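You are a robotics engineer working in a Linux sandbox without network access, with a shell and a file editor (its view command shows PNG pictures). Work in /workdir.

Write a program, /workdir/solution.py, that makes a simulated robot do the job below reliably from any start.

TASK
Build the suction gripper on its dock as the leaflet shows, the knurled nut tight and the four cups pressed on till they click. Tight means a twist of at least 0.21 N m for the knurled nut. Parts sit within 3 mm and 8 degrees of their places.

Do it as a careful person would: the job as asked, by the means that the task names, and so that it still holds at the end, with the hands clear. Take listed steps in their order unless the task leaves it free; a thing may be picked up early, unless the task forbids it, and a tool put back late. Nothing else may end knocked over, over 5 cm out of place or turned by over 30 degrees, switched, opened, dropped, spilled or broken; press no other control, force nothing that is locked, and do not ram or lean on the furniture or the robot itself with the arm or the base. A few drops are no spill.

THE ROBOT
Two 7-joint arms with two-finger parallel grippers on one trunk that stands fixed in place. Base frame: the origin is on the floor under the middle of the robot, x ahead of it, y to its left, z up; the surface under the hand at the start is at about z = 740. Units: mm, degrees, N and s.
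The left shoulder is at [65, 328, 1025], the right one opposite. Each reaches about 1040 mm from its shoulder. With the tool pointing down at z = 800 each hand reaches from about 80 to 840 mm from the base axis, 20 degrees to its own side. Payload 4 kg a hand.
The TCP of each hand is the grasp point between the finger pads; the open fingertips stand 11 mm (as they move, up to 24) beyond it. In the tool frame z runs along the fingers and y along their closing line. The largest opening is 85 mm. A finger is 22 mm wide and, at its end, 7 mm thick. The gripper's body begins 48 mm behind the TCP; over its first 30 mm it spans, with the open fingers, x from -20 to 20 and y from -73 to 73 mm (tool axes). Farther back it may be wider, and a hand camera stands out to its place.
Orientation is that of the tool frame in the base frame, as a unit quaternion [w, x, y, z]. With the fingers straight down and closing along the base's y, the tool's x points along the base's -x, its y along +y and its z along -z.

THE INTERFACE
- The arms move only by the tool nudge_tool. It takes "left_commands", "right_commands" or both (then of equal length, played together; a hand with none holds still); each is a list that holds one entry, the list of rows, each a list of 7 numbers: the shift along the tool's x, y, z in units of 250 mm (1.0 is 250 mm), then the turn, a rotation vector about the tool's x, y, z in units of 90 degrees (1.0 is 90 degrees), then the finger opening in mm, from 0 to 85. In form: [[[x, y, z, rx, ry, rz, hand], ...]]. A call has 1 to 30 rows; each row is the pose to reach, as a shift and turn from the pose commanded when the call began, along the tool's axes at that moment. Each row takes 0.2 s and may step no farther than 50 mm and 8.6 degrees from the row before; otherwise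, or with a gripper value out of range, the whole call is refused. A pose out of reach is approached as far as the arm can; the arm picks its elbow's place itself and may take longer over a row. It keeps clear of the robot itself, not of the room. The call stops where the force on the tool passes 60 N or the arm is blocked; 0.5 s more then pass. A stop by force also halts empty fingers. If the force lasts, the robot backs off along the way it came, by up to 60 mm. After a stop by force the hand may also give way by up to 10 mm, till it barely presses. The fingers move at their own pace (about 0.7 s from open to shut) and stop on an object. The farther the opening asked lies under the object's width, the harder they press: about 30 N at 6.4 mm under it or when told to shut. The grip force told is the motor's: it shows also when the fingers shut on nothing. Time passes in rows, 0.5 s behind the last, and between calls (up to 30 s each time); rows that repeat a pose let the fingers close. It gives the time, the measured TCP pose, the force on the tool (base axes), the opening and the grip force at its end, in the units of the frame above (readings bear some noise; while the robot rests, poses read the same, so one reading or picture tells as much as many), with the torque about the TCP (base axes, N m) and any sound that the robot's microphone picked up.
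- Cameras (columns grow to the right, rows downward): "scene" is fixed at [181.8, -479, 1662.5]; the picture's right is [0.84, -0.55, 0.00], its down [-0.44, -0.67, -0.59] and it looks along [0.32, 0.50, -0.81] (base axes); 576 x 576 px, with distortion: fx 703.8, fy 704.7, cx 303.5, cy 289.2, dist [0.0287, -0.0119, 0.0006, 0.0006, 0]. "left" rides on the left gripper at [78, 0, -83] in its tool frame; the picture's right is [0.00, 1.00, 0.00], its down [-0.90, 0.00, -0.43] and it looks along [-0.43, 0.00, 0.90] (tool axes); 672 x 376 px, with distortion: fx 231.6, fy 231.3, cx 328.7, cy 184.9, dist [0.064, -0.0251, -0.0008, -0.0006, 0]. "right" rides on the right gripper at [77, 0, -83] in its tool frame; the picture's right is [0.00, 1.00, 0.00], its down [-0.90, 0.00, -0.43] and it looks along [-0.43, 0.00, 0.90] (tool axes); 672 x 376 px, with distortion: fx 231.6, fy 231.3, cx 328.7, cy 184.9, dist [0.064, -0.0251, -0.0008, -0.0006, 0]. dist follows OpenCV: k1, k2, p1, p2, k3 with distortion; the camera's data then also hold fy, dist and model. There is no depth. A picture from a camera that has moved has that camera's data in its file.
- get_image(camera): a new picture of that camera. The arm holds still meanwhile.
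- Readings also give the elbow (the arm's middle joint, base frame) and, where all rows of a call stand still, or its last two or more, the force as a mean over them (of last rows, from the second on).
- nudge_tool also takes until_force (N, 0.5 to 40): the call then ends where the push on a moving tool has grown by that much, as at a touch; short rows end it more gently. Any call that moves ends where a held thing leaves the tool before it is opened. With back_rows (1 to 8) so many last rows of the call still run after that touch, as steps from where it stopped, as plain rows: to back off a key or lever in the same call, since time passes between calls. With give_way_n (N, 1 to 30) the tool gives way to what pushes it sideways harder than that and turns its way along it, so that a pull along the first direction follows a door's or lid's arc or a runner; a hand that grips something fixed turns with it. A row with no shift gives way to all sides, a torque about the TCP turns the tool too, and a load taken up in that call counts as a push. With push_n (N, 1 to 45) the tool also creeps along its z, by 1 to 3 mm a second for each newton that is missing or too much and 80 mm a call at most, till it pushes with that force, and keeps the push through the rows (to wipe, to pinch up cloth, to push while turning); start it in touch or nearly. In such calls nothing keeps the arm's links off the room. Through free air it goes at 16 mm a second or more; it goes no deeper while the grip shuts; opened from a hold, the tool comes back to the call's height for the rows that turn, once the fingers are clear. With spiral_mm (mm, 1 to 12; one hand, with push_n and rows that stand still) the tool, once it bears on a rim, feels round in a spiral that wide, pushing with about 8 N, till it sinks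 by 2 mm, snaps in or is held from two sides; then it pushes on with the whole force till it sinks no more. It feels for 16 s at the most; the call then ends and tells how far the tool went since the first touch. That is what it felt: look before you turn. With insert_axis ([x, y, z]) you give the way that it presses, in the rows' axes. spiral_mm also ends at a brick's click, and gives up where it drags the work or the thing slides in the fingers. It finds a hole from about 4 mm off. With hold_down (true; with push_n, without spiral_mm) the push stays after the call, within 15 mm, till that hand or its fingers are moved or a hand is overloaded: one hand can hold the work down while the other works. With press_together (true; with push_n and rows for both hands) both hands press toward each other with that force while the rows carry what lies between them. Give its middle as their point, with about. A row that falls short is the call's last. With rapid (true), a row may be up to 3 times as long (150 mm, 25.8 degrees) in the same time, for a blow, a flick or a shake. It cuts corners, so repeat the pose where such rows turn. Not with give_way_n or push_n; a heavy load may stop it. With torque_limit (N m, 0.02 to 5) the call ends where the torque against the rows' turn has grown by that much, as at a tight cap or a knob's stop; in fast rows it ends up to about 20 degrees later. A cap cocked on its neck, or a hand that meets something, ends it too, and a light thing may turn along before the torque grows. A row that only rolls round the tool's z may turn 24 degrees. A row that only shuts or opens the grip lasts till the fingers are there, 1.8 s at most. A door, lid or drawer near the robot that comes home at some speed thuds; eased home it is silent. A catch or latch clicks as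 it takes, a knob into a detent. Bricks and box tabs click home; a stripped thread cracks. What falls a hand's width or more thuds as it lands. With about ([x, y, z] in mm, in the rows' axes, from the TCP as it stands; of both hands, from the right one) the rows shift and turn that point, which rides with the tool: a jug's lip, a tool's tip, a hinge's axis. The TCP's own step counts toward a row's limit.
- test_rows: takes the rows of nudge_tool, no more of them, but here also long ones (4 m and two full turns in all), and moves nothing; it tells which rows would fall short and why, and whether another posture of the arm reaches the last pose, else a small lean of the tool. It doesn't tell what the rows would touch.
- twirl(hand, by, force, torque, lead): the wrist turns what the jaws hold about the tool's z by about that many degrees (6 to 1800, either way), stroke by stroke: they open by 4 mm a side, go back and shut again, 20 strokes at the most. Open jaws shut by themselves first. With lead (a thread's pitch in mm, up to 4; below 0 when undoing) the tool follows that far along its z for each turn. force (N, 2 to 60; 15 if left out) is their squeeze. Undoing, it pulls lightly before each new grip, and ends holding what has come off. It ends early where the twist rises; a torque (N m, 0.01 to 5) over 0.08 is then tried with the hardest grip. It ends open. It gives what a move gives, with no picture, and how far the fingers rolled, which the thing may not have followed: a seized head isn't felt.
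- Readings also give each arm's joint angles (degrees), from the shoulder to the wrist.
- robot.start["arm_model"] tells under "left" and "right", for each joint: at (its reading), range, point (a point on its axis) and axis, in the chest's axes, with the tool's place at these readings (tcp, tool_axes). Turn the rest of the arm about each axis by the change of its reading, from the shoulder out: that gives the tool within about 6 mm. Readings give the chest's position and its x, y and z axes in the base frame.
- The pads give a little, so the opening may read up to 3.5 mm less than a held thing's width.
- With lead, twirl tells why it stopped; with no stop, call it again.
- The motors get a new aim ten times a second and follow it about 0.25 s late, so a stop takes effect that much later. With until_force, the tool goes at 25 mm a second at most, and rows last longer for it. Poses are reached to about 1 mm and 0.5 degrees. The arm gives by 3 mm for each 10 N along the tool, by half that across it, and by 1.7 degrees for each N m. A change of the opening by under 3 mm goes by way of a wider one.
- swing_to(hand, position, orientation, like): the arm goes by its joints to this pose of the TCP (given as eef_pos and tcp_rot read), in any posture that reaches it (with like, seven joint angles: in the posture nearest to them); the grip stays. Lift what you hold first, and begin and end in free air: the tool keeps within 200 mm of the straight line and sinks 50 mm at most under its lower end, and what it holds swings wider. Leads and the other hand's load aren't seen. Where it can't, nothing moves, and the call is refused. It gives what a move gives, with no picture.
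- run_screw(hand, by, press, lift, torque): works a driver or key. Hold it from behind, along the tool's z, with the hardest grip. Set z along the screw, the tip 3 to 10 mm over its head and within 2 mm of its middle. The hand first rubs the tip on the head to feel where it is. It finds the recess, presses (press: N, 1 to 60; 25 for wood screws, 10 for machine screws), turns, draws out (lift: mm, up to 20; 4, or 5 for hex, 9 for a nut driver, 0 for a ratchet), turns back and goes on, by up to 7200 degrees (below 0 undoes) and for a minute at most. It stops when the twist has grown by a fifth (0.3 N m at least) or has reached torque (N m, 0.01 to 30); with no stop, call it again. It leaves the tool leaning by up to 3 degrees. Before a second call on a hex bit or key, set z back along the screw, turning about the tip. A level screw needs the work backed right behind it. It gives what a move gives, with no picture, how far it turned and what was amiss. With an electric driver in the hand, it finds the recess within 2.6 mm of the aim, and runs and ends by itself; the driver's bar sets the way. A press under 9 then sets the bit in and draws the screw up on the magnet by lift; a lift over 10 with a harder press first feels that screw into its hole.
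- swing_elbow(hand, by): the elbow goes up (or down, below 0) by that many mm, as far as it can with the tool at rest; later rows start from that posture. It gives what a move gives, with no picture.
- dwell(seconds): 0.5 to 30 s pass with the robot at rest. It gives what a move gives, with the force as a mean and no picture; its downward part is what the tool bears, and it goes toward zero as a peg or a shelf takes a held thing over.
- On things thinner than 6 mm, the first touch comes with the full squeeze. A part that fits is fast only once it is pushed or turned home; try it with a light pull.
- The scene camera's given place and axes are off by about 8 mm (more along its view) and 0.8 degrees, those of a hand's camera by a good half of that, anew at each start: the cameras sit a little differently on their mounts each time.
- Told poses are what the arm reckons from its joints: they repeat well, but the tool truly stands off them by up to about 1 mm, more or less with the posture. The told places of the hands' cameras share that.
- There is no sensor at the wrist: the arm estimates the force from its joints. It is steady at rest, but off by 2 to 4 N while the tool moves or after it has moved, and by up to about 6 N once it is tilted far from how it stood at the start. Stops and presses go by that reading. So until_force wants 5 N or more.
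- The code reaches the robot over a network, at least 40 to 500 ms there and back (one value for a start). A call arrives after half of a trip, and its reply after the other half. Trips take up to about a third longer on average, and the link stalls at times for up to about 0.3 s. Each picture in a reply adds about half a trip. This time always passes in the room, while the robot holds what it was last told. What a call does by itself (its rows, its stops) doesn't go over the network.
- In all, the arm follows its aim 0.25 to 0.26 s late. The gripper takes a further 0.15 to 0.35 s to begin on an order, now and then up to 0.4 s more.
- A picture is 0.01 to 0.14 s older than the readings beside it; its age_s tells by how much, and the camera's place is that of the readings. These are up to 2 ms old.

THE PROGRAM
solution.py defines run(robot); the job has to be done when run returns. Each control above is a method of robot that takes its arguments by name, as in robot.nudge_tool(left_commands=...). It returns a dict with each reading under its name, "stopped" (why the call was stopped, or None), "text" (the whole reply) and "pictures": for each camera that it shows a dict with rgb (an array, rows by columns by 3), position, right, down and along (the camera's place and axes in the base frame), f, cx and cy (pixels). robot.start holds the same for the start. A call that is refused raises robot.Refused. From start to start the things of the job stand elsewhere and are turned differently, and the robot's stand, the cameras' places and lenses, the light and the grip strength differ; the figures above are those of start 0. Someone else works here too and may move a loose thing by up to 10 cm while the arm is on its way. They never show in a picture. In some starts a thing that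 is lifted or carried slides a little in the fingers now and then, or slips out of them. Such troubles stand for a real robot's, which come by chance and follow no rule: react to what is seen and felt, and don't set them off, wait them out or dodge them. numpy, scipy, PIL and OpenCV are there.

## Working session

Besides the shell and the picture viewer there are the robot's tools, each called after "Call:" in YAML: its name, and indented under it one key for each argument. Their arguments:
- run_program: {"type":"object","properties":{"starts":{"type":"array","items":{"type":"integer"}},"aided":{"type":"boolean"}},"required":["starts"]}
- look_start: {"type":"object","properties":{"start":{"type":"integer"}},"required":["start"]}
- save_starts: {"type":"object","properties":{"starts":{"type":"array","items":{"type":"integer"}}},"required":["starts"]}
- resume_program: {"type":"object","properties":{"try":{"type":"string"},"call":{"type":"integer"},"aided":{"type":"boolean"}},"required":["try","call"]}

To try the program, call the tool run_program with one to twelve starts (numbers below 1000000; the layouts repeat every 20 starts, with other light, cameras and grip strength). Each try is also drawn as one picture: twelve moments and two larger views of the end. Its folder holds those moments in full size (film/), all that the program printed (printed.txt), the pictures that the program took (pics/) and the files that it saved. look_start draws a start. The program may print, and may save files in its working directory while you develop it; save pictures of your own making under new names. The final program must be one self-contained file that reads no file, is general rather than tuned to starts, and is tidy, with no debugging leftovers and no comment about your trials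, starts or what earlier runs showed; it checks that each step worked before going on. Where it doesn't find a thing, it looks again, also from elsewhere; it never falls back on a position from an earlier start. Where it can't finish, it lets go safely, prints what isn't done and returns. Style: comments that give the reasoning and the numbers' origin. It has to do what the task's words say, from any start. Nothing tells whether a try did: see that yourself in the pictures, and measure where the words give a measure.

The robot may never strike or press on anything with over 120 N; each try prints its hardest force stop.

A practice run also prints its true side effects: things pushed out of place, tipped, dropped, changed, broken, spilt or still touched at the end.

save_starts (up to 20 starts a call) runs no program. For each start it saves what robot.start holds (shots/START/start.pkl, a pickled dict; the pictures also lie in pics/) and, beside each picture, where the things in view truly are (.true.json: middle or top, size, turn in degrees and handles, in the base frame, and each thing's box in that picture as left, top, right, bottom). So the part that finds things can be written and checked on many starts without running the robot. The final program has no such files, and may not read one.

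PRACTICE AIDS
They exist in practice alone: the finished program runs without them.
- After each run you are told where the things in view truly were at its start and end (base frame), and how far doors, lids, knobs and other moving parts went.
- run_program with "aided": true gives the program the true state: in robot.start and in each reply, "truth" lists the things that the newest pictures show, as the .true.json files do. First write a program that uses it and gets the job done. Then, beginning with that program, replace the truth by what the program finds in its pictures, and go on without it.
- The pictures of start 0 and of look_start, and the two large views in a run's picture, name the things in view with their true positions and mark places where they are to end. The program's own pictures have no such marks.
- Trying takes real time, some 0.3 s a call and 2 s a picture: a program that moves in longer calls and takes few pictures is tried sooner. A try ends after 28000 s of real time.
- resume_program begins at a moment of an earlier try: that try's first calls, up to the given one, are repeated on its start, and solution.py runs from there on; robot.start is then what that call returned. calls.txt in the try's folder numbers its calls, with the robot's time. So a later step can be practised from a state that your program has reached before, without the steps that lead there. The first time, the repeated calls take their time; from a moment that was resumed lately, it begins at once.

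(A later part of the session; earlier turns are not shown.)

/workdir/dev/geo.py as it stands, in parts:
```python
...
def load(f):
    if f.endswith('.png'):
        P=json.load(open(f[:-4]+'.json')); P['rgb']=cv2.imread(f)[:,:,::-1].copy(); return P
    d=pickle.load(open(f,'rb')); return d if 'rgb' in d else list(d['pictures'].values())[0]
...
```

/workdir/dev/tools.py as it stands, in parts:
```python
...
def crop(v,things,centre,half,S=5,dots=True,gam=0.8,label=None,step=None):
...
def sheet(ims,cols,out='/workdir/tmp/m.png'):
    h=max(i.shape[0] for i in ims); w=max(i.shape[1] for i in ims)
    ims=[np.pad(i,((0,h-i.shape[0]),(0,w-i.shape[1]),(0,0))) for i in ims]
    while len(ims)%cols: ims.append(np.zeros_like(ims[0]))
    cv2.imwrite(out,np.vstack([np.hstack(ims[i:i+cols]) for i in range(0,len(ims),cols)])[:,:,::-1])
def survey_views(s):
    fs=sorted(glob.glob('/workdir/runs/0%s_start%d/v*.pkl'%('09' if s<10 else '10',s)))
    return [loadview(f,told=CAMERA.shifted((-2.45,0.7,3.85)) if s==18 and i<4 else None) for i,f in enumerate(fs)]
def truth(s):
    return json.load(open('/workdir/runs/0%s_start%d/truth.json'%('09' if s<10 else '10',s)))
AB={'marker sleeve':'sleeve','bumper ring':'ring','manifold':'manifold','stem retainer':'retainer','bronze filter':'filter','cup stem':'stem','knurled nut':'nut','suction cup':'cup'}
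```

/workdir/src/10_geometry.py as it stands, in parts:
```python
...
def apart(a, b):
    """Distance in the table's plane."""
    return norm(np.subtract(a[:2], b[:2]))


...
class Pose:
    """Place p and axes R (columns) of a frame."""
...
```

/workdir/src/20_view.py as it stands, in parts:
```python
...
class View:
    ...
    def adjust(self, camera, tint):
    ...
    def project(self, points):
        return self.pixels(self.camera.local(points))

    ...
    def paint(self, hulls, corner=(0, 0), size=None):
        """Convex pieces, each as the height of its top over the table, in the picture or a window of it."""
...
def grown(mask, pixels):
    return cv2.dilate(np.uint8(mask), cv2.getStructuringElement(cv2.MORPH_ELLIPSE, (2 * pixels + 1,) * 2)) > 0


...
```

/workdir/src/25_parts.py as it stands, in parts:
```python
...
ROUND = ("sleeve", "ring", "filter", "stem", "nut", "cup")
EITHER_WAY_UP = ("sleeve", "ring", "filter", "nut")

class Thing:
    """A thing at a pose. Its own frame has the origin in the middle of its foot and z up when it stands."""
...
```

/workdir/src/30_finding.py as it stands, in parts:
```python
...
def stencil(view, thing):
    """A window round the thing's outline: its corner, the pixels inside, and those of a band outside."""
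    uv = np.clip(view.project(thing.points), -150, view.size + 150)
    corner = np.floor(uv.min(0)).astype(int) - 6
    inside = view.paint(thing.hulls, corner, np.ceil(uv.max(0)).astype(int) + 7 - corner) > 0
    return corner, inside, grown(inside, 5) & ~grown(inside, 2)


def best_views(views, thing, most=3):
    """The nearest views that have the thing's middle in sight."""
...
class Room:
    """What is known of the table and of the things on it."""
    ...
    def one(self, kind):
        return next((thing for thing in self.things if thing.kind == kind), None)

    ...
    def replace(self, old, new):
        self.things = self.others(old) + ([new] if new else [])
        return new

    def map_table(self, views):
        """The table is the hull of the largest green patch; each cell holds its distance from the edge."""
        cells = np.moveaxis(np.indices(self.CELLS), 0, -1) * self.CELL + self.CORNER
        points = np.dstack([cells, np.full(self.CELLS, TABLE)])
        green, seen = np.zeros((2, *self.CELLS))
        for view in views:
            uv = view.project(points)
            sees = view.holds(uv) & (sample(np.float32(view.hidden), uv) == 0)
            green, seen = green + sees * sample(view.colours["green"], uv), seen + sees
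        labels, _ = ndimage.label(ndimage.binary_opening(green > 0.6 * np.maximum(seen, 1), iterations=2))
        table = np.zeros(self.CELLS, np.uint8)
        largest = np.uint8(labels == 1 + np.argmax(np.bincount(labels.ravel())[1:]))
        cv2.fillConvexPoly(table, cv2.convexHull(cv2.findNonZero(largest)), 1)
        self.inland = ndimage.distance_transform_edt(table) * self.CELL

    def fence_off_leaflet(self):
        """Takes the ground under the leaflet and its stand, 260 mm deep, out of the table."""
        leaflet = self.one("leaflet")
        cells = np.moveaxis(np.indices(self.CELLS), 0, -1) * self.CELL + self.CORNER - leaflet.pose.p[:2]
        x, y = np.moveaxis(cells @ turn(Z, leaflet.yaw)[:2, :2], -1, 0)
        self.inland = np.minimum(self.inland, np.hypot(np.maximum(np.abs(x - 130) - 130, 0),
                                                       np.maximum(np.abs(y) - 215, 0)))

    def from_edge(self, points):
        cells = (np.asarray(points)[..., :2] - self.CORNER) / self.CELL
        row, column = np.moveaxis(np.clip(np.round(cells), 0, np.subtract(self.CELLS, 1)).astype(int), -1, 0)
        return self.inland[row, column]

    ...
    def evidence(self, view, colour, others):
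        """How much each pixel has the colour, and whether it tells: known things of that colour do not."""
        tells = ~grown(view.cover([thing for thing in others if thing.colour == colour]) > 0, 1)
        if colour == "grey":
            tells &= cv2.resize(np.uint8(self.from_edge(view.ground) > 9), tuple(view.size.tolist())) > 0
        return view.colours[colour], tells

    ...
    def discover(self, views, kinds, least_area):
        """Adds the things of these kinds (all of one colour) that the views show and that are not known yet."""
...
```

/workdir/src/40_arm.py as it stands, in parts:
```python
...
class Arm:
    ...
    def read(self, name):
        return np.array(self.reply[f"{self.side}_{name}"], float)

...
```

```bash
cd /workdir && cat > dev/p5.py <<'E'
exec(open('/workdir/dev/tools.py').read())
cal=pickle.load(open('/workdir/tmp/cal.pkl','rb'))
def compare(s,found,T):
    out=[]; found=list(found); worst=0
    for t in T:
        k=AB.get(t['name']); c=np.array(t['centre'])
        if k is None or k=='manifold': continue
        m=min((m for m in found if m.thing.kind==k),key=lambda m:apart(m.thing.middle,c),default=None)
        if m is None or apart(m.thing.middle,c)>15: out.append('MISS %s %s tilt %s'%(k,c,t['tilt'])); continue
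        found.remove(m); d=apart(m.thing.middle,c); tl=m.thing.pose.tilt; tt=t['tilt']
        if k in EITHER_WAY_UP: tt=min(tt,180-tt)
        if d>3.5 or abs(m.thing.foot-t['foot_top_z'][0])>3 or abs(tl-tt)>10 or tt>10 or m.outline<0.6 or m.edges<0.3: out.append('%s %s d=%.1f foot %.0f/%.0f tilt %.0f/%.0f (%.2f %.2f)'%(k,c[:2],d,m.thing.foot,t['foot_top_z'][0],tl,t['tilt'],m.outline,m.edges))
        worst=max(worst,d)
    for m in found: out.append('extra %s %s tilt %.0f (%.2f %.2f)'%(m.thing.kind,m.thing.middle.round(),m.thing.pose.tilt,m.outline,m.edges))
    return worst,out
if __name__=='__main__':
  for s in map(int,sys.argv[1:]):
    vs=survey_views(s); t0=time.time()
    for v in vs: c=cal[s,v.side]; v.adjust(Pose(c[0],c[1]),c[2])
    R=Room(); R.map_table(vs); R.things=[Thing(k,Pose(p,r)) for k,p,r in pickle.load(open('/workdir/tmp/fixed%d.pkl'%s,'rb'))]
    if R.one('leaflet'): R.fence_off_leaflet()
    found=[]
    for k,a in((['retainer'],500),(['ring'],400),(['cup'],350),(['filter'],80),(['sleeve','nut','stem'],150)):
        found+=R.discover(vs,k,a)
    w,out=compare(s,found,truth(s))
    print('%d worst %.1f t=%.0f'%(s,w,time.time()-t0),*out,sep='\n    ',flush=True)
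    pickle.dump([(t.kind,t.pose.p,t.pose.R) for t in R.things],open('/workdir/tmp/all%d.pkl'%s,'wb'))
E
export OMP_NUM_THREADS=1; (python3 dev/p5.py 0 1 2 3 4 5 6 7 8 9 > tmp/a.txt & python3 dev/p5.py 10 11 12 13 14 15 16 17 18 19 > tmp/b.txt; wait) 2>&1; cat tmp/a.txt tmp/b.txt
```

```text
0 worst 2.3 t=9
    stem [354. 157.] d=2.0 foot 740/740 tilt 0/0 (0.56 0.45)
    stem [ 749. -193.] d=1.3 foot 740/740 tilt 0/0 (0.53 0.44)
    extra cup [ 481. -289.  758.] tilt 0 (0.91 0.47)
1 worst 4.7 t=10
    stem [ 743. -461.] d=4.5 foot 740/740 tilt 0/0 (0.56 0.49)
    filter [ 658. -317.] d=3.9 foot 754/754 tilt 0/0 (0.58 0.76)
    stem [739. -70.] d=3.4 foot 740/740 tilt 0/0 (0.50 0.42)
    filter [ 738. -407.] d=4.7 foot 740/740 tilt 0/0 (0.69 0.64)
    stem [ 758. -310.] d=4.1 foot 740/740 tilt 0/0 (0.56 0.38)
    filter [618. -87.] d=0.9 foot 750/750 tilt 90/0 (0.62 0.40)
    stem [ 356. -163.] d=3.4 foot 740/740 tilt 0/0 (0.49 0.40)
    cup [730.  15.] d=4.7 foot 740/740 tilt 0/0 (0.84 0.41)
    cup [ 649. -132.] d=3.9 foot 740/740 tilt 0/0 (0.81 0.45)
    cup [ 782. -234.] d=4.4 foot 740/740 tilt 0/0 (0.83 0.44)
    extra cup [ 462. -407.  758.] tilt 180 (0.92 0.63)
2 worst 3.5 t=10
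    filter [ 577. -231.] d=1.1 foot 754/754 tilt 0/0 (0.59 0.63)
    extra cup [ 526. -265.  772.] tilt 0 (0.87 0.74)
3 worst 4.2 t=9
    ring [347.  26.] d=3.6 foot 740/740 tilt 0/0 (0.73 0.57)
    retainer [637. 307.] d=4.2 foot 740/740 tilt 0/0 (0.85 0.67)
    stem [ 710. -304.] d=4.1 foot 740/740 tilt 0/0 (0.57 0.44)
    stem [ 417. -342.] d=3.9 foot 740/740 tilt 0/0 (0.67 0.62)
    nut [377. 172.] d=4.0 foot 740/740 tilt 0/0 (0.66 0.61)
    cup [ 670. -123.] d=3.6 foot 740/740 tilt 0/0 (0.90 0.51)
    extra cup [ 437. -132.  772.] tilt 0 (0.87 0.52)
4 worst 5.2 t=13
    ring [545. 252.] d=3.7 foot 740/740 tilt 0/0 (0.72 0.67)
    retainer [745. 215.] d=5.2 foot 740/740 tilt 0/0 (0.77 0.50)
    stem [665.  76.] d=4.3 foot 740/740 tilt 0/0 (0.69 0.46)
    filter [634.  28.] d=4.8 foot 740/740 tilt 0/0 (0.62 0.47)
    stem [313. -55.] d=0.5 foot 740/740 tilt 0/0 (0.58 0.35)
    stem [ 722. -380.] d=1.7 foot 740/728 tilt 105/103 (0.55 0.30)
    nut [774.   9.] d=4.6 foot 740/740 tilt 0/0 (0.75 0.30)
    cup [431.  90.] d=3.6 foot 740/740 tilt 0/0 (0.88 0.36)
    cup [409.  10.] d=4.0 foot 740/740 tilt 0/0 (0.87 0.37)
    extra cup [ 421. -357.  758.] tilt 180 (0.85 0.43)
5 worst 2.8 t=10
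    stem [486. -44.] d=2.4 foot 740/734 tilt 103/93 (0.70 0.31)
    extra cup [ 438. -360.  758.] tilt 0 (0.93 0.51)
6 worst 2.4 t=9
    stem [392.  19.] d=2.3 foot 740/740 tilt 0/0 (0.55 0.54)
    MISS stem [425. 117. 750.] tilt 103
    stem [ 372. -132.] d=1.5 foot 740/740 tilt 0/0 (0.55 0.49)
    extra cup [410. -73. 758.] tilt 0 (0.91 0.61)
    extra stem [228.  17. 750.] tilt 103 (0.54 0.23)
7 worst 2.9 t=10
    stem [ 349. -228.] d=1.0 foot 740/740 tilt 0/0 (0.56 0.44)
    cup [503. -42.] d=1.8 foot 740/724 tilt 66/65 (0.92 0.47)
    extra cup [ 587. -173.  772.] tilt 0 (0.89 0.80)
8 worst 2.5 t=10
    stem [ 351. -153.] d=0.8 foot 740/740 tilt 0/0 (0.55 0.49)
    stem [ 345. -229.] d=1.0 foot 740/740 tilt 0/0 (0.60 0.44)
    extra cup [ 434. -389.  758.] tilt 0 (0.92 0.62)
9 worst 5.2 t=10
    sleeve [703. 101.] d=3.9 foot 740/740 tilt 0/0 (0.66 0.44)
    retainer [643. 246.] d=3.6 foot 740/740 tilt 0/0 (0.85 0.74)
    filter [431. -38.] d=4.3 foot 740/740 tilt 0/0 (0.63 0.46)
    filter [ 535. -105.] d=3.7 foot 754/754 tilt 0/0 (0.57 0.48)
    stem [ 594. -346.] d=3.9 foot 740/740 tilt 0/0 (0.65 0.39)
    stem [736. -92.] d=4.6 foot 740/740 tilt 0/0 (0.59 0.43)
    filter [ 584. -228.] d=3.8 foot 754/754 tilt 0/0 (0.60 0.56)
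    stem [719.  26.] d=3.8 foot 740/740 tilt 0/0 (0.54 0.40)
    cup [ 720. -158.] d=4.8 foot 740/740 tilt 0/0 (0.88 0.45)
    cup [538.  11.] d=4.8 foot 740/728 tilt 82/83 (0.88 0.39)
    cup [ 569. -279.] d=5.2 foot 754/754 tilt 0/0 (0.87 0.52)
    extra cup [ 442. -180.  758.] tilt 0 (0.91 0.45)
10 worst 2.5 t=13
    filter [ 616. -179.] d=2.0 foot 754/754 tilt 0/0 (0.54 0.55)
    MISS stem [ 432. -192.  765.] tilt 0
    extra cup [ 730. -335.  758.] tilt 0 (0.91 0.42)
    extra stem [906. 160. 750.] tilt 102 (0.88 0.30)
11 worst 2.7 t=11
    cup [ 555. -509.] d=2.7 foot 740/740 tilt 180/180 (0.94 0.60)
    extra cup [ 368. -198.  758.] tilt 0 (0.89 0.46)
12 worst 3.8 t=10
    filter [665. 179.] d=3.8 foot 740/740 tilt 0/0 (0.65 0.56)
    stem [768.  77.] d=3.1 foot 740/740 tilt 0/0 (0.57 0.41)
    extra cup [507.  88. 758.] tilt 180 (0.94 0.48)
13 worst 3.4 t=10
    filter [ 733. -405.] d=2.2 foot 740/739 tilt 0/90 (0.76 0.57)
    stem [476.  11.] d=3.4 foot 740/740 tilt 0/0 (0.56 0.50)
    filter [ 634. -461.] d=2.4 foot 740/737 tilt 90/90 (0.76 0.59)
    extra cup [ 600. -274.  772.] tilt 0 (0.88 0.76)
14 worst 7.1 t=11
    sleeve [415. 162.] d=3.5 foot 740/740 tilt 0/0 (0.85 0.53)
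    ring [265. 180.] d=4.1 foot 740/740 tilt 0/0 (0.71 0.57)
    retainer [655. 251.] d=5.6 foot 740/740 tilt 0/0 (0.89 0.67)
    stem [619.  21.] d=4.0 foot 740/740 tilt 0/0 (0.83 0.53)
    filter [540.  -3.] d=7.1 foot 740/750 tilt 0/0 (0.60 0.40)
    cup [603. 172.] d=3.8 foot 740/729 tilt 82/83 (0.83 0.31)
    cup [612. 110.] d=3.8 foot 740/740 tilt 0/0 (0.89 0.39)
    cup [ 670. -268.] d=2.1 foot 740/740 tilt 180/180 (0.91 0.45)
    extra cup [ 677. -141.  758.] tilt 0 (0.90 0.43)
15 worst 4.4 t=10
    filter [797. -41.] d=4.4 foot 740/740 tilt 0/0 (0.65 0.57)
    cup [511.  28.] d=2.6 foot 740/740 tilt 180/180 (0.92 0.56)
    extra cup [697.  48. 758.] tilt 0 (0.91 0.59)
16 worst 6.2 t=8
    sleeve [668.  44.] d=3.6 foot 740/740 tilt 0/0 (0.66 0.42)
    stem [378.  61.] d=3.0 foot 740/740 tilt 0/0 (0.58 0.53)
    filter [455.  26.] d=3.7 foot 740/740 tilt 0/0 (0.65 0.59)
    stem [ 343. -157.] d=0.7 foot 740/740 tilt 0/0 (0.43 0.41)
    MISS stem [ 315. -306.  765.] tilt 0
    filter [ 396. -234.] d=0.9 foot 740/737 tilt 0/90 (0.65 0.37)
    stem [555.  50.] d=3.5 foot 740/740 tilt 0/0 (0.79 0.60)
    nut [287.  -2.] d=6.2 foot 740/740 tilt 90/0 (0.55 0.19)
    cup [234.   4.] d=2.8 foot 740/732 tilt 67/83 (0.86 0.33)
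    extra cup [ 644. -196.  758.] tilt 0 (0.92 0.53)
17 worst 3.3 t=10
    extra cup [ 388. -182.  758.] tilt 0 (0.92 0.49)
18 worst 5.2 t=10
    filter [ 542. -140.] d=4.1 foot 754/754 tilt 0/0 (0.57 0.71)
    stem [700. -17.] d=5.2 foot 740/740 tilt 0/0 (0.69 0.41)
    filter [ 612. -286.] d=2.9 foot 754/754 tilt 0/0 (0.58 0.59)
    filter [ 541. -369.] d=3.8 foot 740/740 tilt 0/0 (0.70 0.48)
    filter [ 590. -176.] d=3.0 foot 754/754 tilt 0/0 (0.58 0.62)
    cup [514. 174.] d=1.7 foot 740/740 tilt 180/180 (0.92 0.54)
    extra cup [ 680. -321.  758.] tilt 0 (0.90 0.46)
19 worst 3.7 t=16
    stem [663. -76.] d=2.6 foot 740/740 tilt 0/0 (0.54 0.48)
    MISS stem [ 297. -276.  765.] tilt 0
    stem [411. -38.] d=3.7 foot 740/740 tilt 0/0 (0.60 0.51)
    MISS stem [ 743. -319.  765.] tilt 0
    cup [516. -54.] d=2.8 foot 740/725 tilt 66/65 (0.90 0.41)
    extra cup [ 395. -131.  758.] tilt 0 (0.86 0.49)
    extra stem [177. 305. 750.] tilt 103 (0.67 0.16)
    extra stem [176. 396. 750.] tilt 103 (0.63 0.19)
```

```bash
cd /workdir && cat > dev/p6.py <<'E'
exec(open('/workdir/dev/tools.py').read())
cal=pickle.load(open('/workdir/tmp/cal.pkl','rb'))
ims=[]
for a in sys.argv[1:]:
    s,x,y=map(int,a.split(',')); vs=survey_views(s)
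    for v in vs: c=cal[s,v.side]; v.adjust(Pose(c[0],c[1]),c[2])
    T=[Thing(k,Pose(p,r)) for k,p,r in pickle.load(open('/workdir/tmp/all%d.pkl'%s,'rb'))]
    t=Thing('stem',Pose((x,y,740))); bv=best_views(vs,t,2)
    for v in (bv+bv)[:2]:
        ims.append(crop(v,[(u.solid,u.pose) for u in T if apart(u.middle,t.middle)<90],t.middle,32,S=5,label='%d %s'%(s,v.name)))
        w=copy.copy(v); w.rgb=np.uint8(np.dstack([v.colours['grey'],v.colours['green']*.4,v.colours['bronze']])*255); ims.append(crop(w,[],t.middle,32,S=5))
sheet(ims,4)
E
python3 dev/p6.py 6,425,117 10,432,-192 16,315,-306 19,297,-276 19,743,-319 16,287,-2
```

```text
(no output)
```

View /workdir/tmp/m.png

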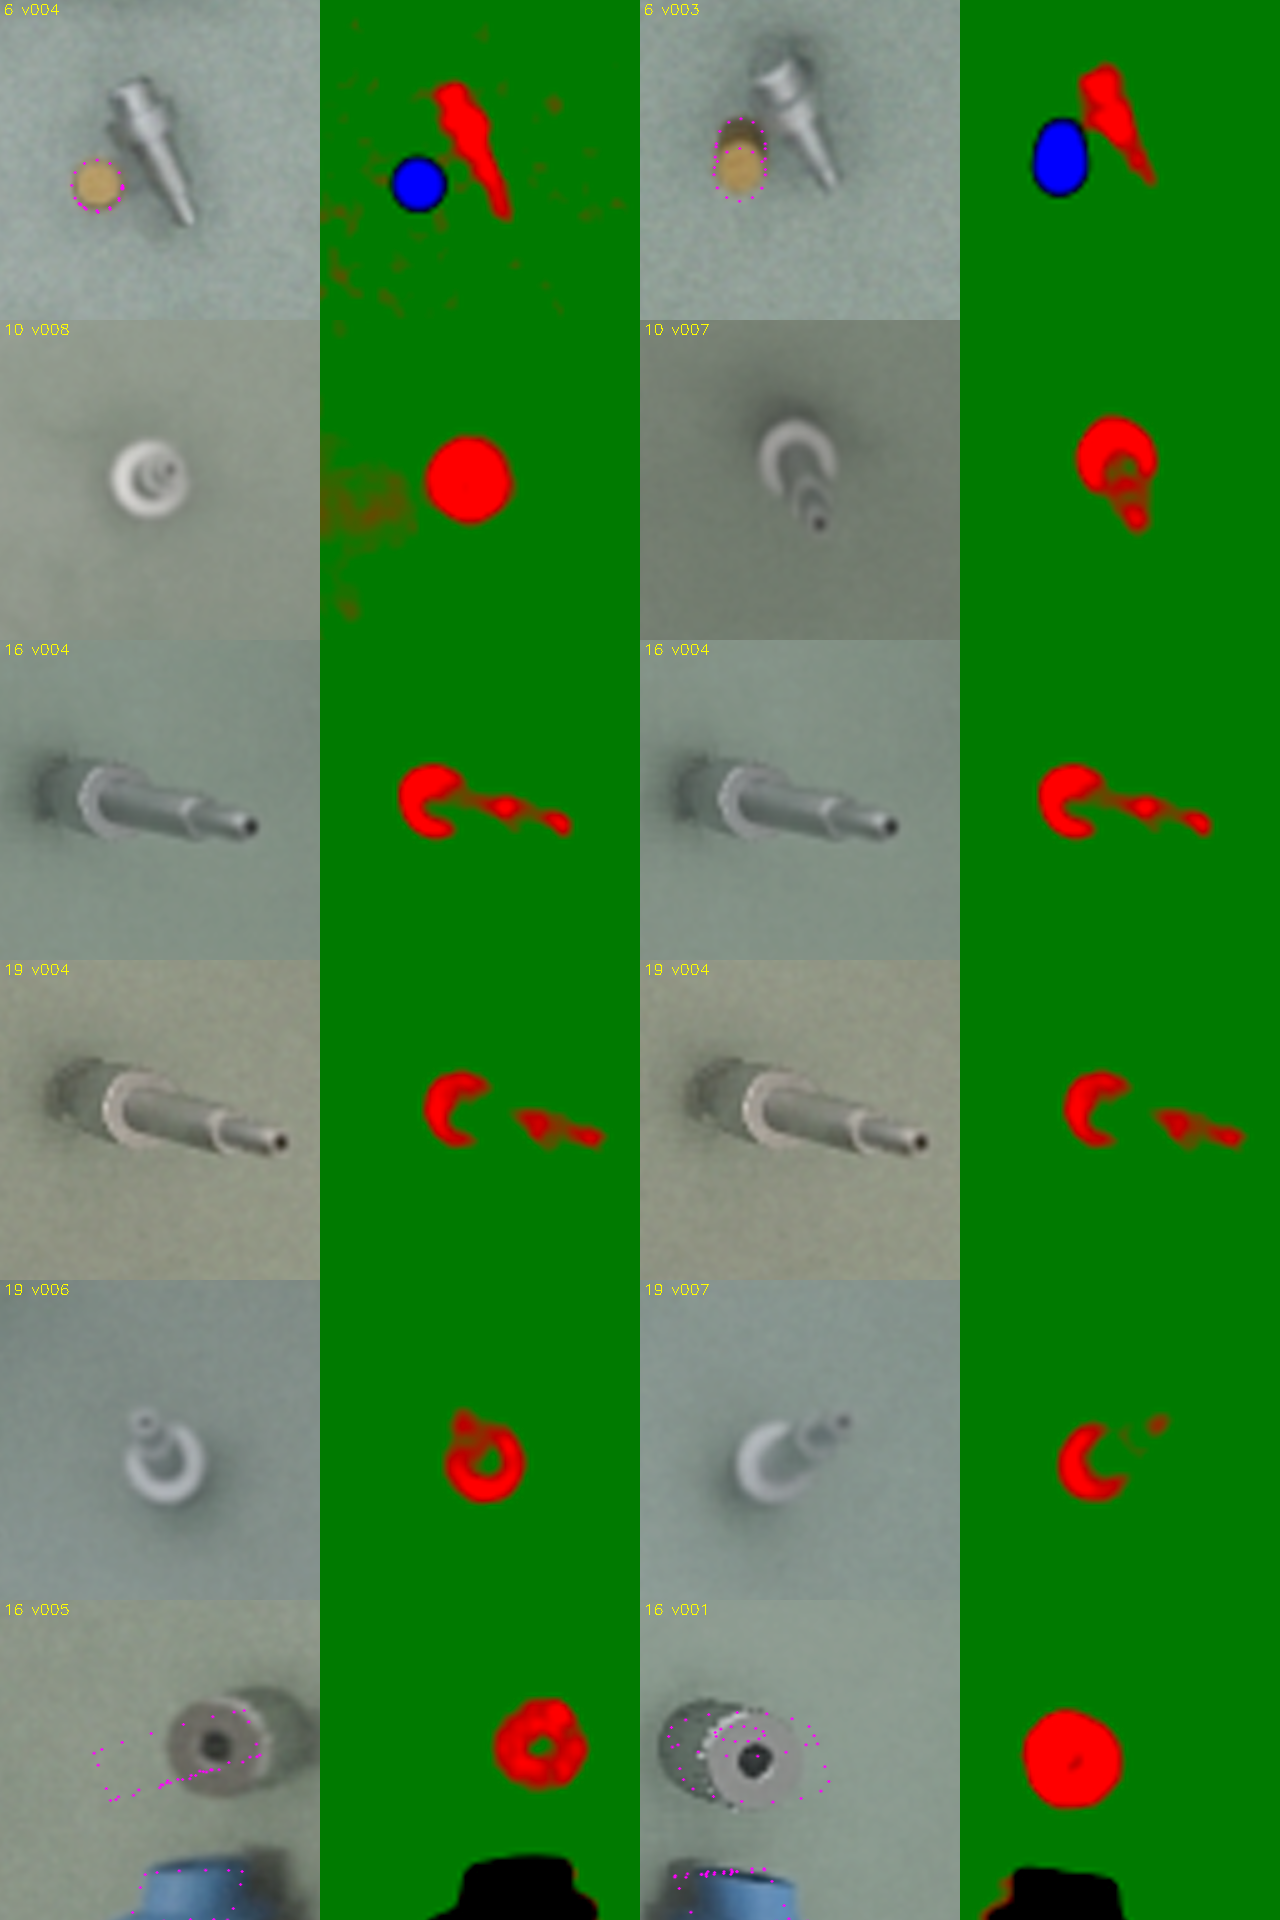

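```bash
cd /workdir && python3 - <<'E'
p='src/30_finding.py'; s=open(p).read()
s=s.replace('''    """A window round the thing's outline: its corner, the pixels inside, and those of a band outside."""
    uv = np.clip(view.project(thing.points), -150, view.size + 150)
    corner = np.floor(uv.min(0)).astype(int) - 6
    inside = view.paint(thing.hulls, corner, np.ceil(uv.max(0)).astype(int) + 7 - corner) > 0
    return corner, inside, grown(inside, 5) & ~grown(inside, 2)
''','''    """A window round the thing's outline: its corner, the pixels of its colour, and a band outside."""
    uv = np.clip(view.project(thing.points), -150, view.size + 150)
    corner = np.floor(uv.min(0)).astype(int) - 6
    size = np.ceil(uv.max(0)).astype(int) + 7 - corner
    heights = view.paint(thing.hulls, corner, size)
    inside = heights > 0
    band = grown(inside, 5) & ~grown(inside, 2)
    if thing.kind in SHINY and thing.stands:
        # Upright walls of bright metal mirror the table; only the faces on top show grey.
        inside &= heights == view.paint([hull[hull[:, 2] > hull[:, 2].max() - 0.5] for hull in thing.hulls],
                                        corner, size)
    return corner, inside, band
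''')
open(p,'w').write(s)
p='src/25_parts.py'; s=open(p).read()
s=s.replace('''EITHER_WAY_UP =''','''SHINY = ("stem", "nut")
EITHER_WAY_UP =''')
open(p,'w').write(s)
E
python3 dev/p6.py 6,228,17 10,906,160 19,177,305;  export OMP_NUM_THREADS=1; sed -i "s/if d>3.5 or/if d>6 or/; s/m.outline<0.6 or m.edges<0.3/m.outline<0.5 or m.edges<0.3/; s/    for m in found: out/    for m in found:\n      if not(m.thing.kind=='cup' and m.outline>0.8): out/" dev/p5.py; (python3 dev/p5.py 0 1 2 3 4 5 6 7 8 9 > tmp/a.txt & python3 dev/p5.py 10 11 12 13 14 15 16 17 18 19 > tmp/b.txt; wait) 2>&1; cat tmp/a.txt tmp/b.txt
```

```text
0 worst 2.3 t=10
1 worst 4.7 t=11
    filter [618. -87.] d=0.9 foot 750/750 tilt 90/0 (0.62 0.40)
2 worst 3.5 t=9
3 worst 4.2 t=9
4 worst 7.9 t=11
    stem [ 722. -380.] d=1.7 foot 740/728 tilt 105/103 (0.55 0.30)
    nut [774.   9.] d=7.9 foot 740/740 tilt 0/0 (0.71 0.35)
5 worst 2.8 t=10
    stem [486. -44.] d=2.4 foot 740/734 tilt 103/93 (0.70 0.31)
6 worst 2.4 t=8
    MISS stem [425. 117. 750.] tilt 103
    extra stem [228.  17. 750.] tilt 103 (0.54 0.23)
7 worst 2.9 t=9
    cup [503. -42.] d=1.8 foot 740/724 tilt 66/65 (0.92 0.47)
8 worst 2.5 t=9
9 worst 5.7 t=10
    cup [538.  11.] d=4.8 foot 740/728 tilt 82/83 (0.88 0.39)
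10 worst 2.5 t=15
11 worst 3.1 t=11
    cup [ 555. -509.] d=2.7 foot 740/740 tilt 180/180 (0.94 0.60)
12 worst 3.8 t=10
13 worst 3.4 t=10
    filter [ 733. -405.] d=2.2 foot 740/739 tilt 0/90 (0.76 0.57)
    filter [ 634. -461.] d=2.4 foot 740/737 tilt 90/90 (0.76 0.59)
14 worst 7.1 t=9
    filter [540.  -3.] d=7.1 foot 740/750 tilt 0/0 (0.60 0.40)
    cup [603. 172.] d=3.8 foot 740/729 tilt 82/83 (0.83 0.31)
    cup [ 670. -268.] d=2.1 foot 740/740 tilt 180/180 (0.91 0.45)
15 worst 4.4 t=11
    cup [511.  28.] d=2.6 foot 740/740 tilt 180/180 (0.92 0.56)
16 worst 4.2 t=8
    filter [ 396. -234.] d=0.9 foot 740/737 tilt 0/90 (0.65 0.37)
    cup [234.   4.] d=2.8 foot 740/732 tilt 67/83 (0.86 0.33)
17 worst 3.3 t=9
18 worst 4.1 t=10
    cup [514. 174.] d=1.7 foot 740/740 tilt 180/180 (0.92 0.54)
19 worst 3.7 t=13
    MISS stem [ 297. -276.  765.] tilt 0
    cup [516. -54.] d=2.8 foot 740/725 tilt 66/65 (0.90 0.41)
    extra stem [177. 305. 750.] tilt 103 (0.67 0.16)
```

View /workdir/tmp/m.png

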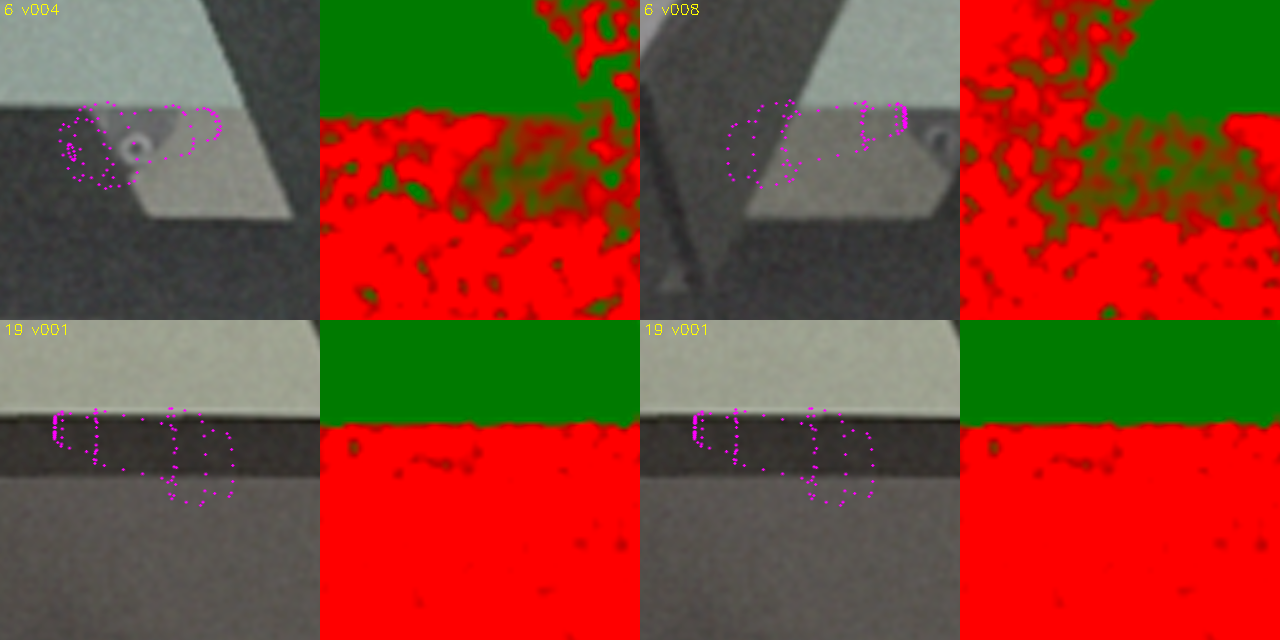

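```bash
cd /workdir && python3 - <<'E'
p='src/30_finding.py'; s=open(p).read()
s=s.replace('''        labels, _ = ndimage.label(ndimage.binary_opening(green > 0.6 * np.maximum(seen, 1), iterations=2))
''','''        # Averaged over 45 mm, the floor's grain drops out, and the edge comes to lie about 1 cm inside.
        labels, _ = ndimage.label(ndimage.uniform_filter(green / np.maximum(seen, 1), 9) > 0.75)
''')
s=s.replace("self.from_edge(view.ground) > 9","self.from_edge(view.ground) > 0")
open(p,'w').write(s)
E
export OMP_NUM_THREADS=1; (python3 dev/p5.py 0 1 2 3 4 5 6 7 8 9 > tmp/a.txt & python3 dev/p5.py 10 11 12 13 14 15 16 17 18 19 > tmp/b.txt; wait) 2>&1; cat tmp/a.txt tmp/b.txt | grep -v "cup \["
cat > dev/p7.py <<'E'
exec(open('/workdir/dev/tools.py').read())
cal=pickle.load(open('/workdir/tmp/cal.pkl','rb')); ims=[]
for s in range(20):
    vs=survey_views(s)
    for v in vs: c=cal[s,v.side]; v.adjust(Pose(c[0],c[1]),c[2])
    R=Room(); R.map_table(vs); R.things=[Thing(k,Pose(p,r)) for k,p,r in pickle.load(open('/workdir/tmp/all%d.pkl'%s,'rb'))]
    if R.one('leaflet'): R.fence_off_leaflet()
    im=np.dstack([np.uint8(R.inland>0)*60]*3); im=cv2.resize(im,None,fx=1.25,fy=1.25,interpolation=0)
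    for t in R.things:
        for h in t.hulls: cv2.fillConvexPoly(im,cv2.convexHull(np.int32((h[:,1::-1]-R.CORNER[::-1])/4)),{'grey':(200,200,200),'blue':(80,120,255),'red':(255,0,0),'orange':(255,140,0),'bronze':(200,180,0)}[t.colour] if t.kind not in('board','leaflet') else (110,110,110))
    im=im[::-1,::-1].copy(); cv2.putText(im,str(s),(3,14),0,0.5,(255,255,0),1); ims.append(im)
sheet(ims,4)
E
python3 dev/p7.py
```

```text
0 worst 2.3 t=10
1 worst 4.7 t=9
    filter [618. -87.] d=0.9 foot 750/750 tilt 90/0 (0.62 0.40)
2 worst 3.5 t=8
3 worst 4.2 t=9
4 worst 7.9 t=12
    stem [ 722. -380.] d=1.7 foot 740/728 tilt 105/103 (0.55 0.30)
    nut [774.   9.] d=7.9 foot 740/740 tilt 0/0 (0.71 0.35)
5 worst 2.8 t=11
    stem [486. -44.] d=2.4 foot 740/734 tilt 103/93 (0.70 0.31)
6 worst 2.4 t=10
    MISS stem [425. 117. 750.] tilt 103
    extra stem [228.  17. 750.] tilt 103 (0.54 0.23)
7 worst 2.9 t=10
8 worst 2.5 t=8
9 worst 5.7 t=7
10 worst 2.5 t=12
    MISS stem [ 432. -192.  765.] tilt 0
    extra stem [906. 160. 750.] tilt 102 (0.91 0.29)
11 worst 3.1 t=10
12 worst 3.8 t=9
13 worst 3.4 t=10
    filter [ 733. -405.] d=2.2 foot 740/739 tilt 0/90 (0.76 0.57)
    filter [ 634. -461.] d=2.4 foot 740/737 tilt 90/90 (0.76 0.59)
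14 worst 7.1 t=10
    filter [540.  -3.] d=7.1 foot 740/750 tilt 0/0 (0.60 0.40)
15 worst 4.4 t=11
16 worst 4.2 t=8
    filter [ 396. -234.] d=0.9 foot 740/737 tilt 0/90 (0.65 0.37)
17 worst 3.3 t=9
18 worst 4.1 t=8
19 worst 3.7 t=12
    MISS stem [ 297. -276.  765.] tilt 0
    extra stem [176. 396. 750.] tilt 103 (0.63 0.19)
```

View /workdir/tmp/m.png

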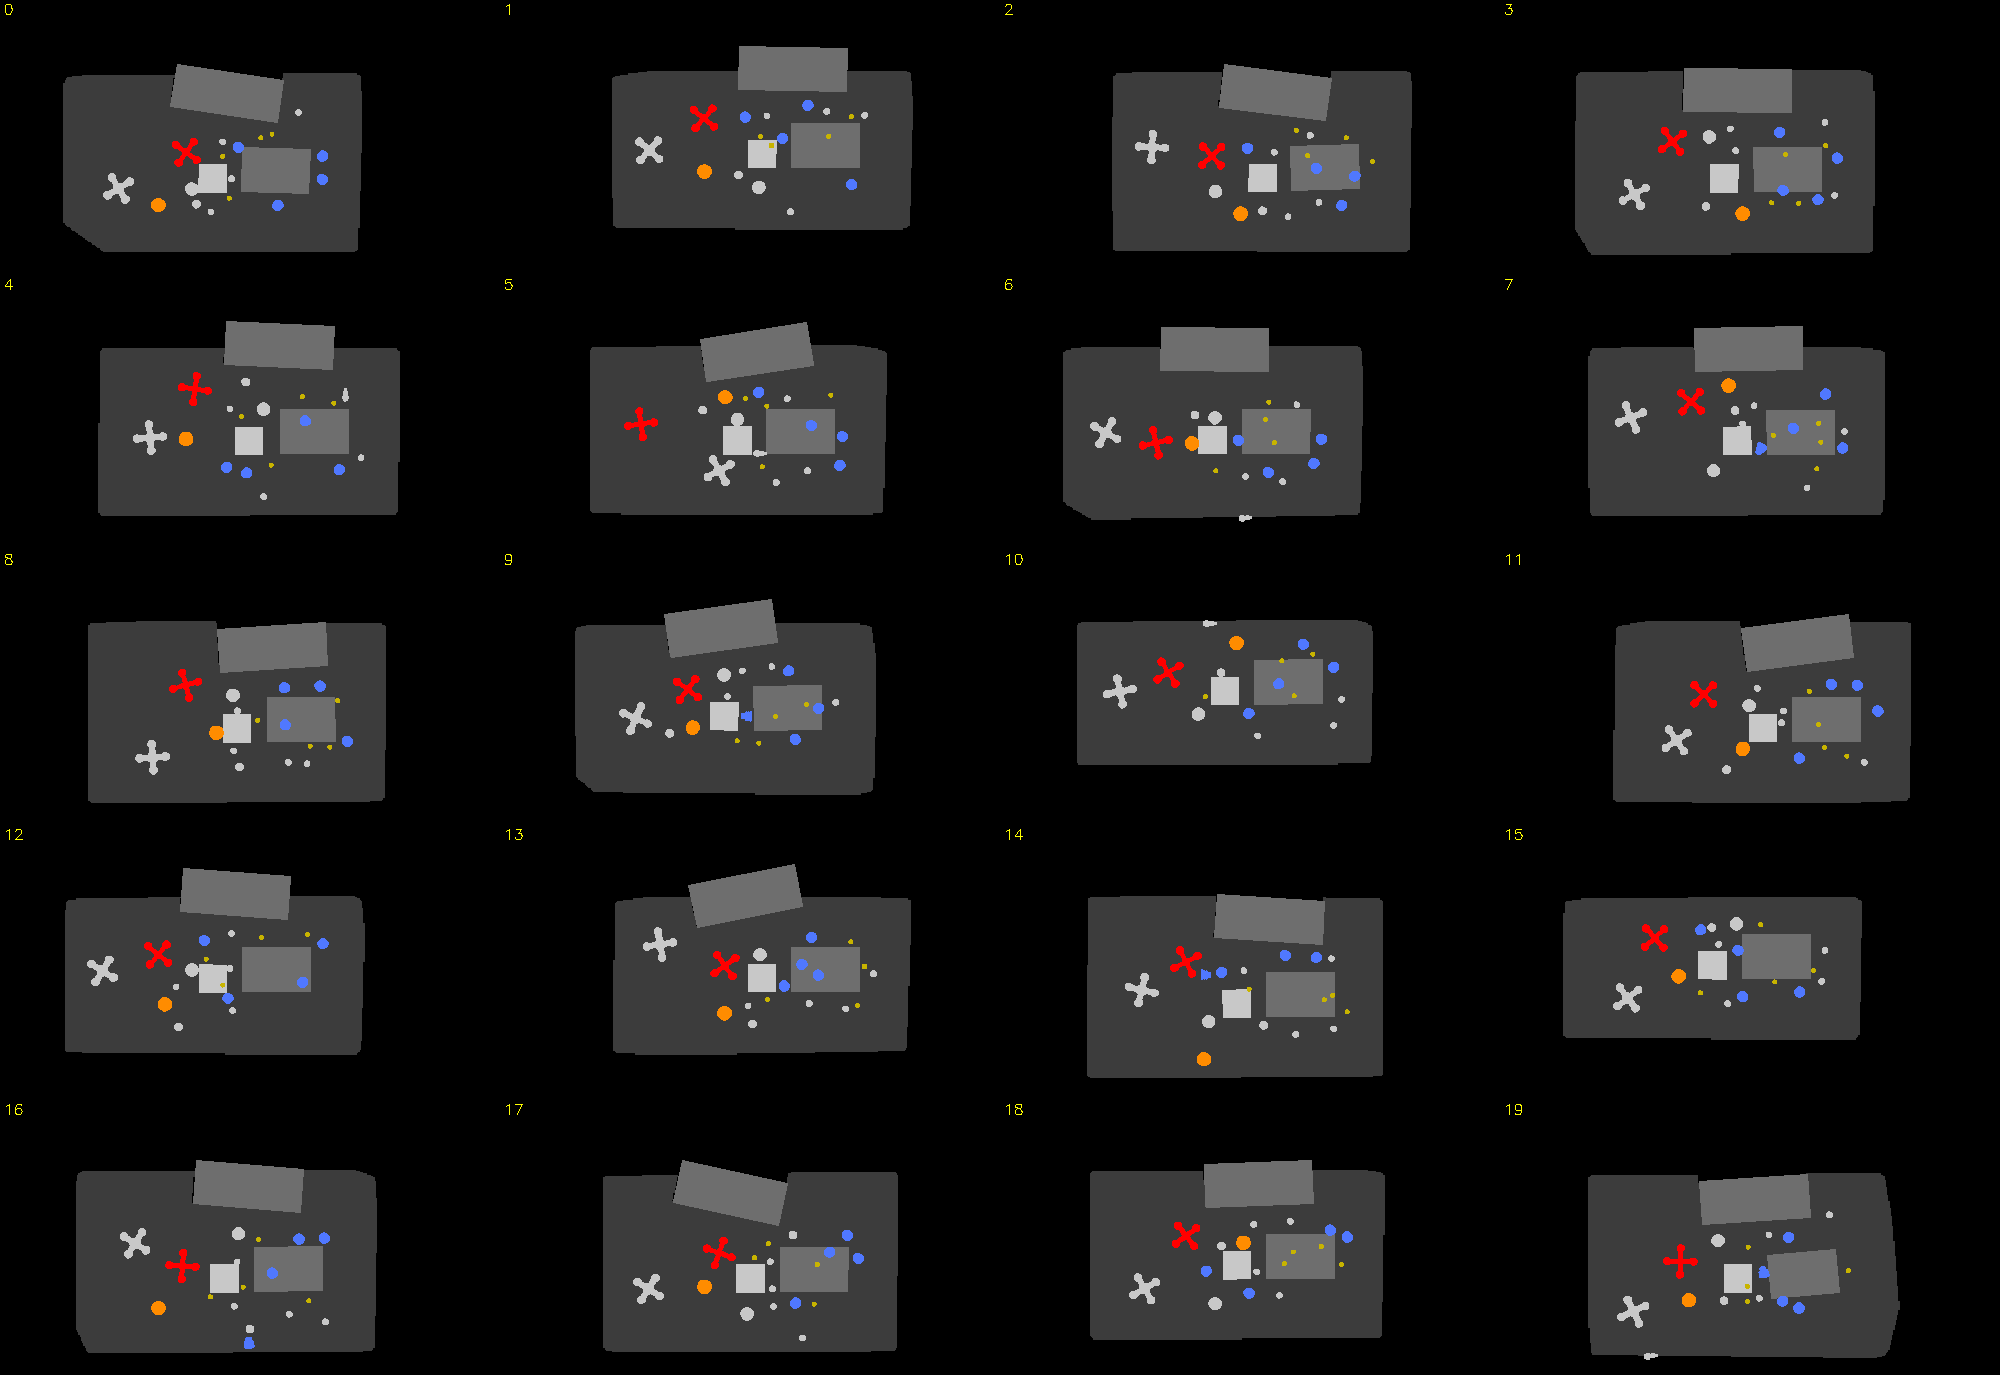

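```bash
cd /workdir && cat > dev/p8.py <<'E'
exec(open('/workdir/dev/tools.py').read())
cal=pickle.load(open('/workdir/tmp/cal.pkl','rb'))
s=int(sys.argv[1]); vs=survey_views(s); ims=[]
for v in vs: c=cal[s,v.side]; v.adjust(Pose(c[0],c[1]),c[2])
for i in map(int,sys.argv[2:]):
    v=vs[i]; ims+=[v.rgb,np.uint8(np.dstack([v.colours['grey'],v.colours['green']*.6,v.colours['bronze']])*255)]
sheet(ims,2)
E
python3 dev/p8.py 19 0 4 7
```

```text
(no output)
```

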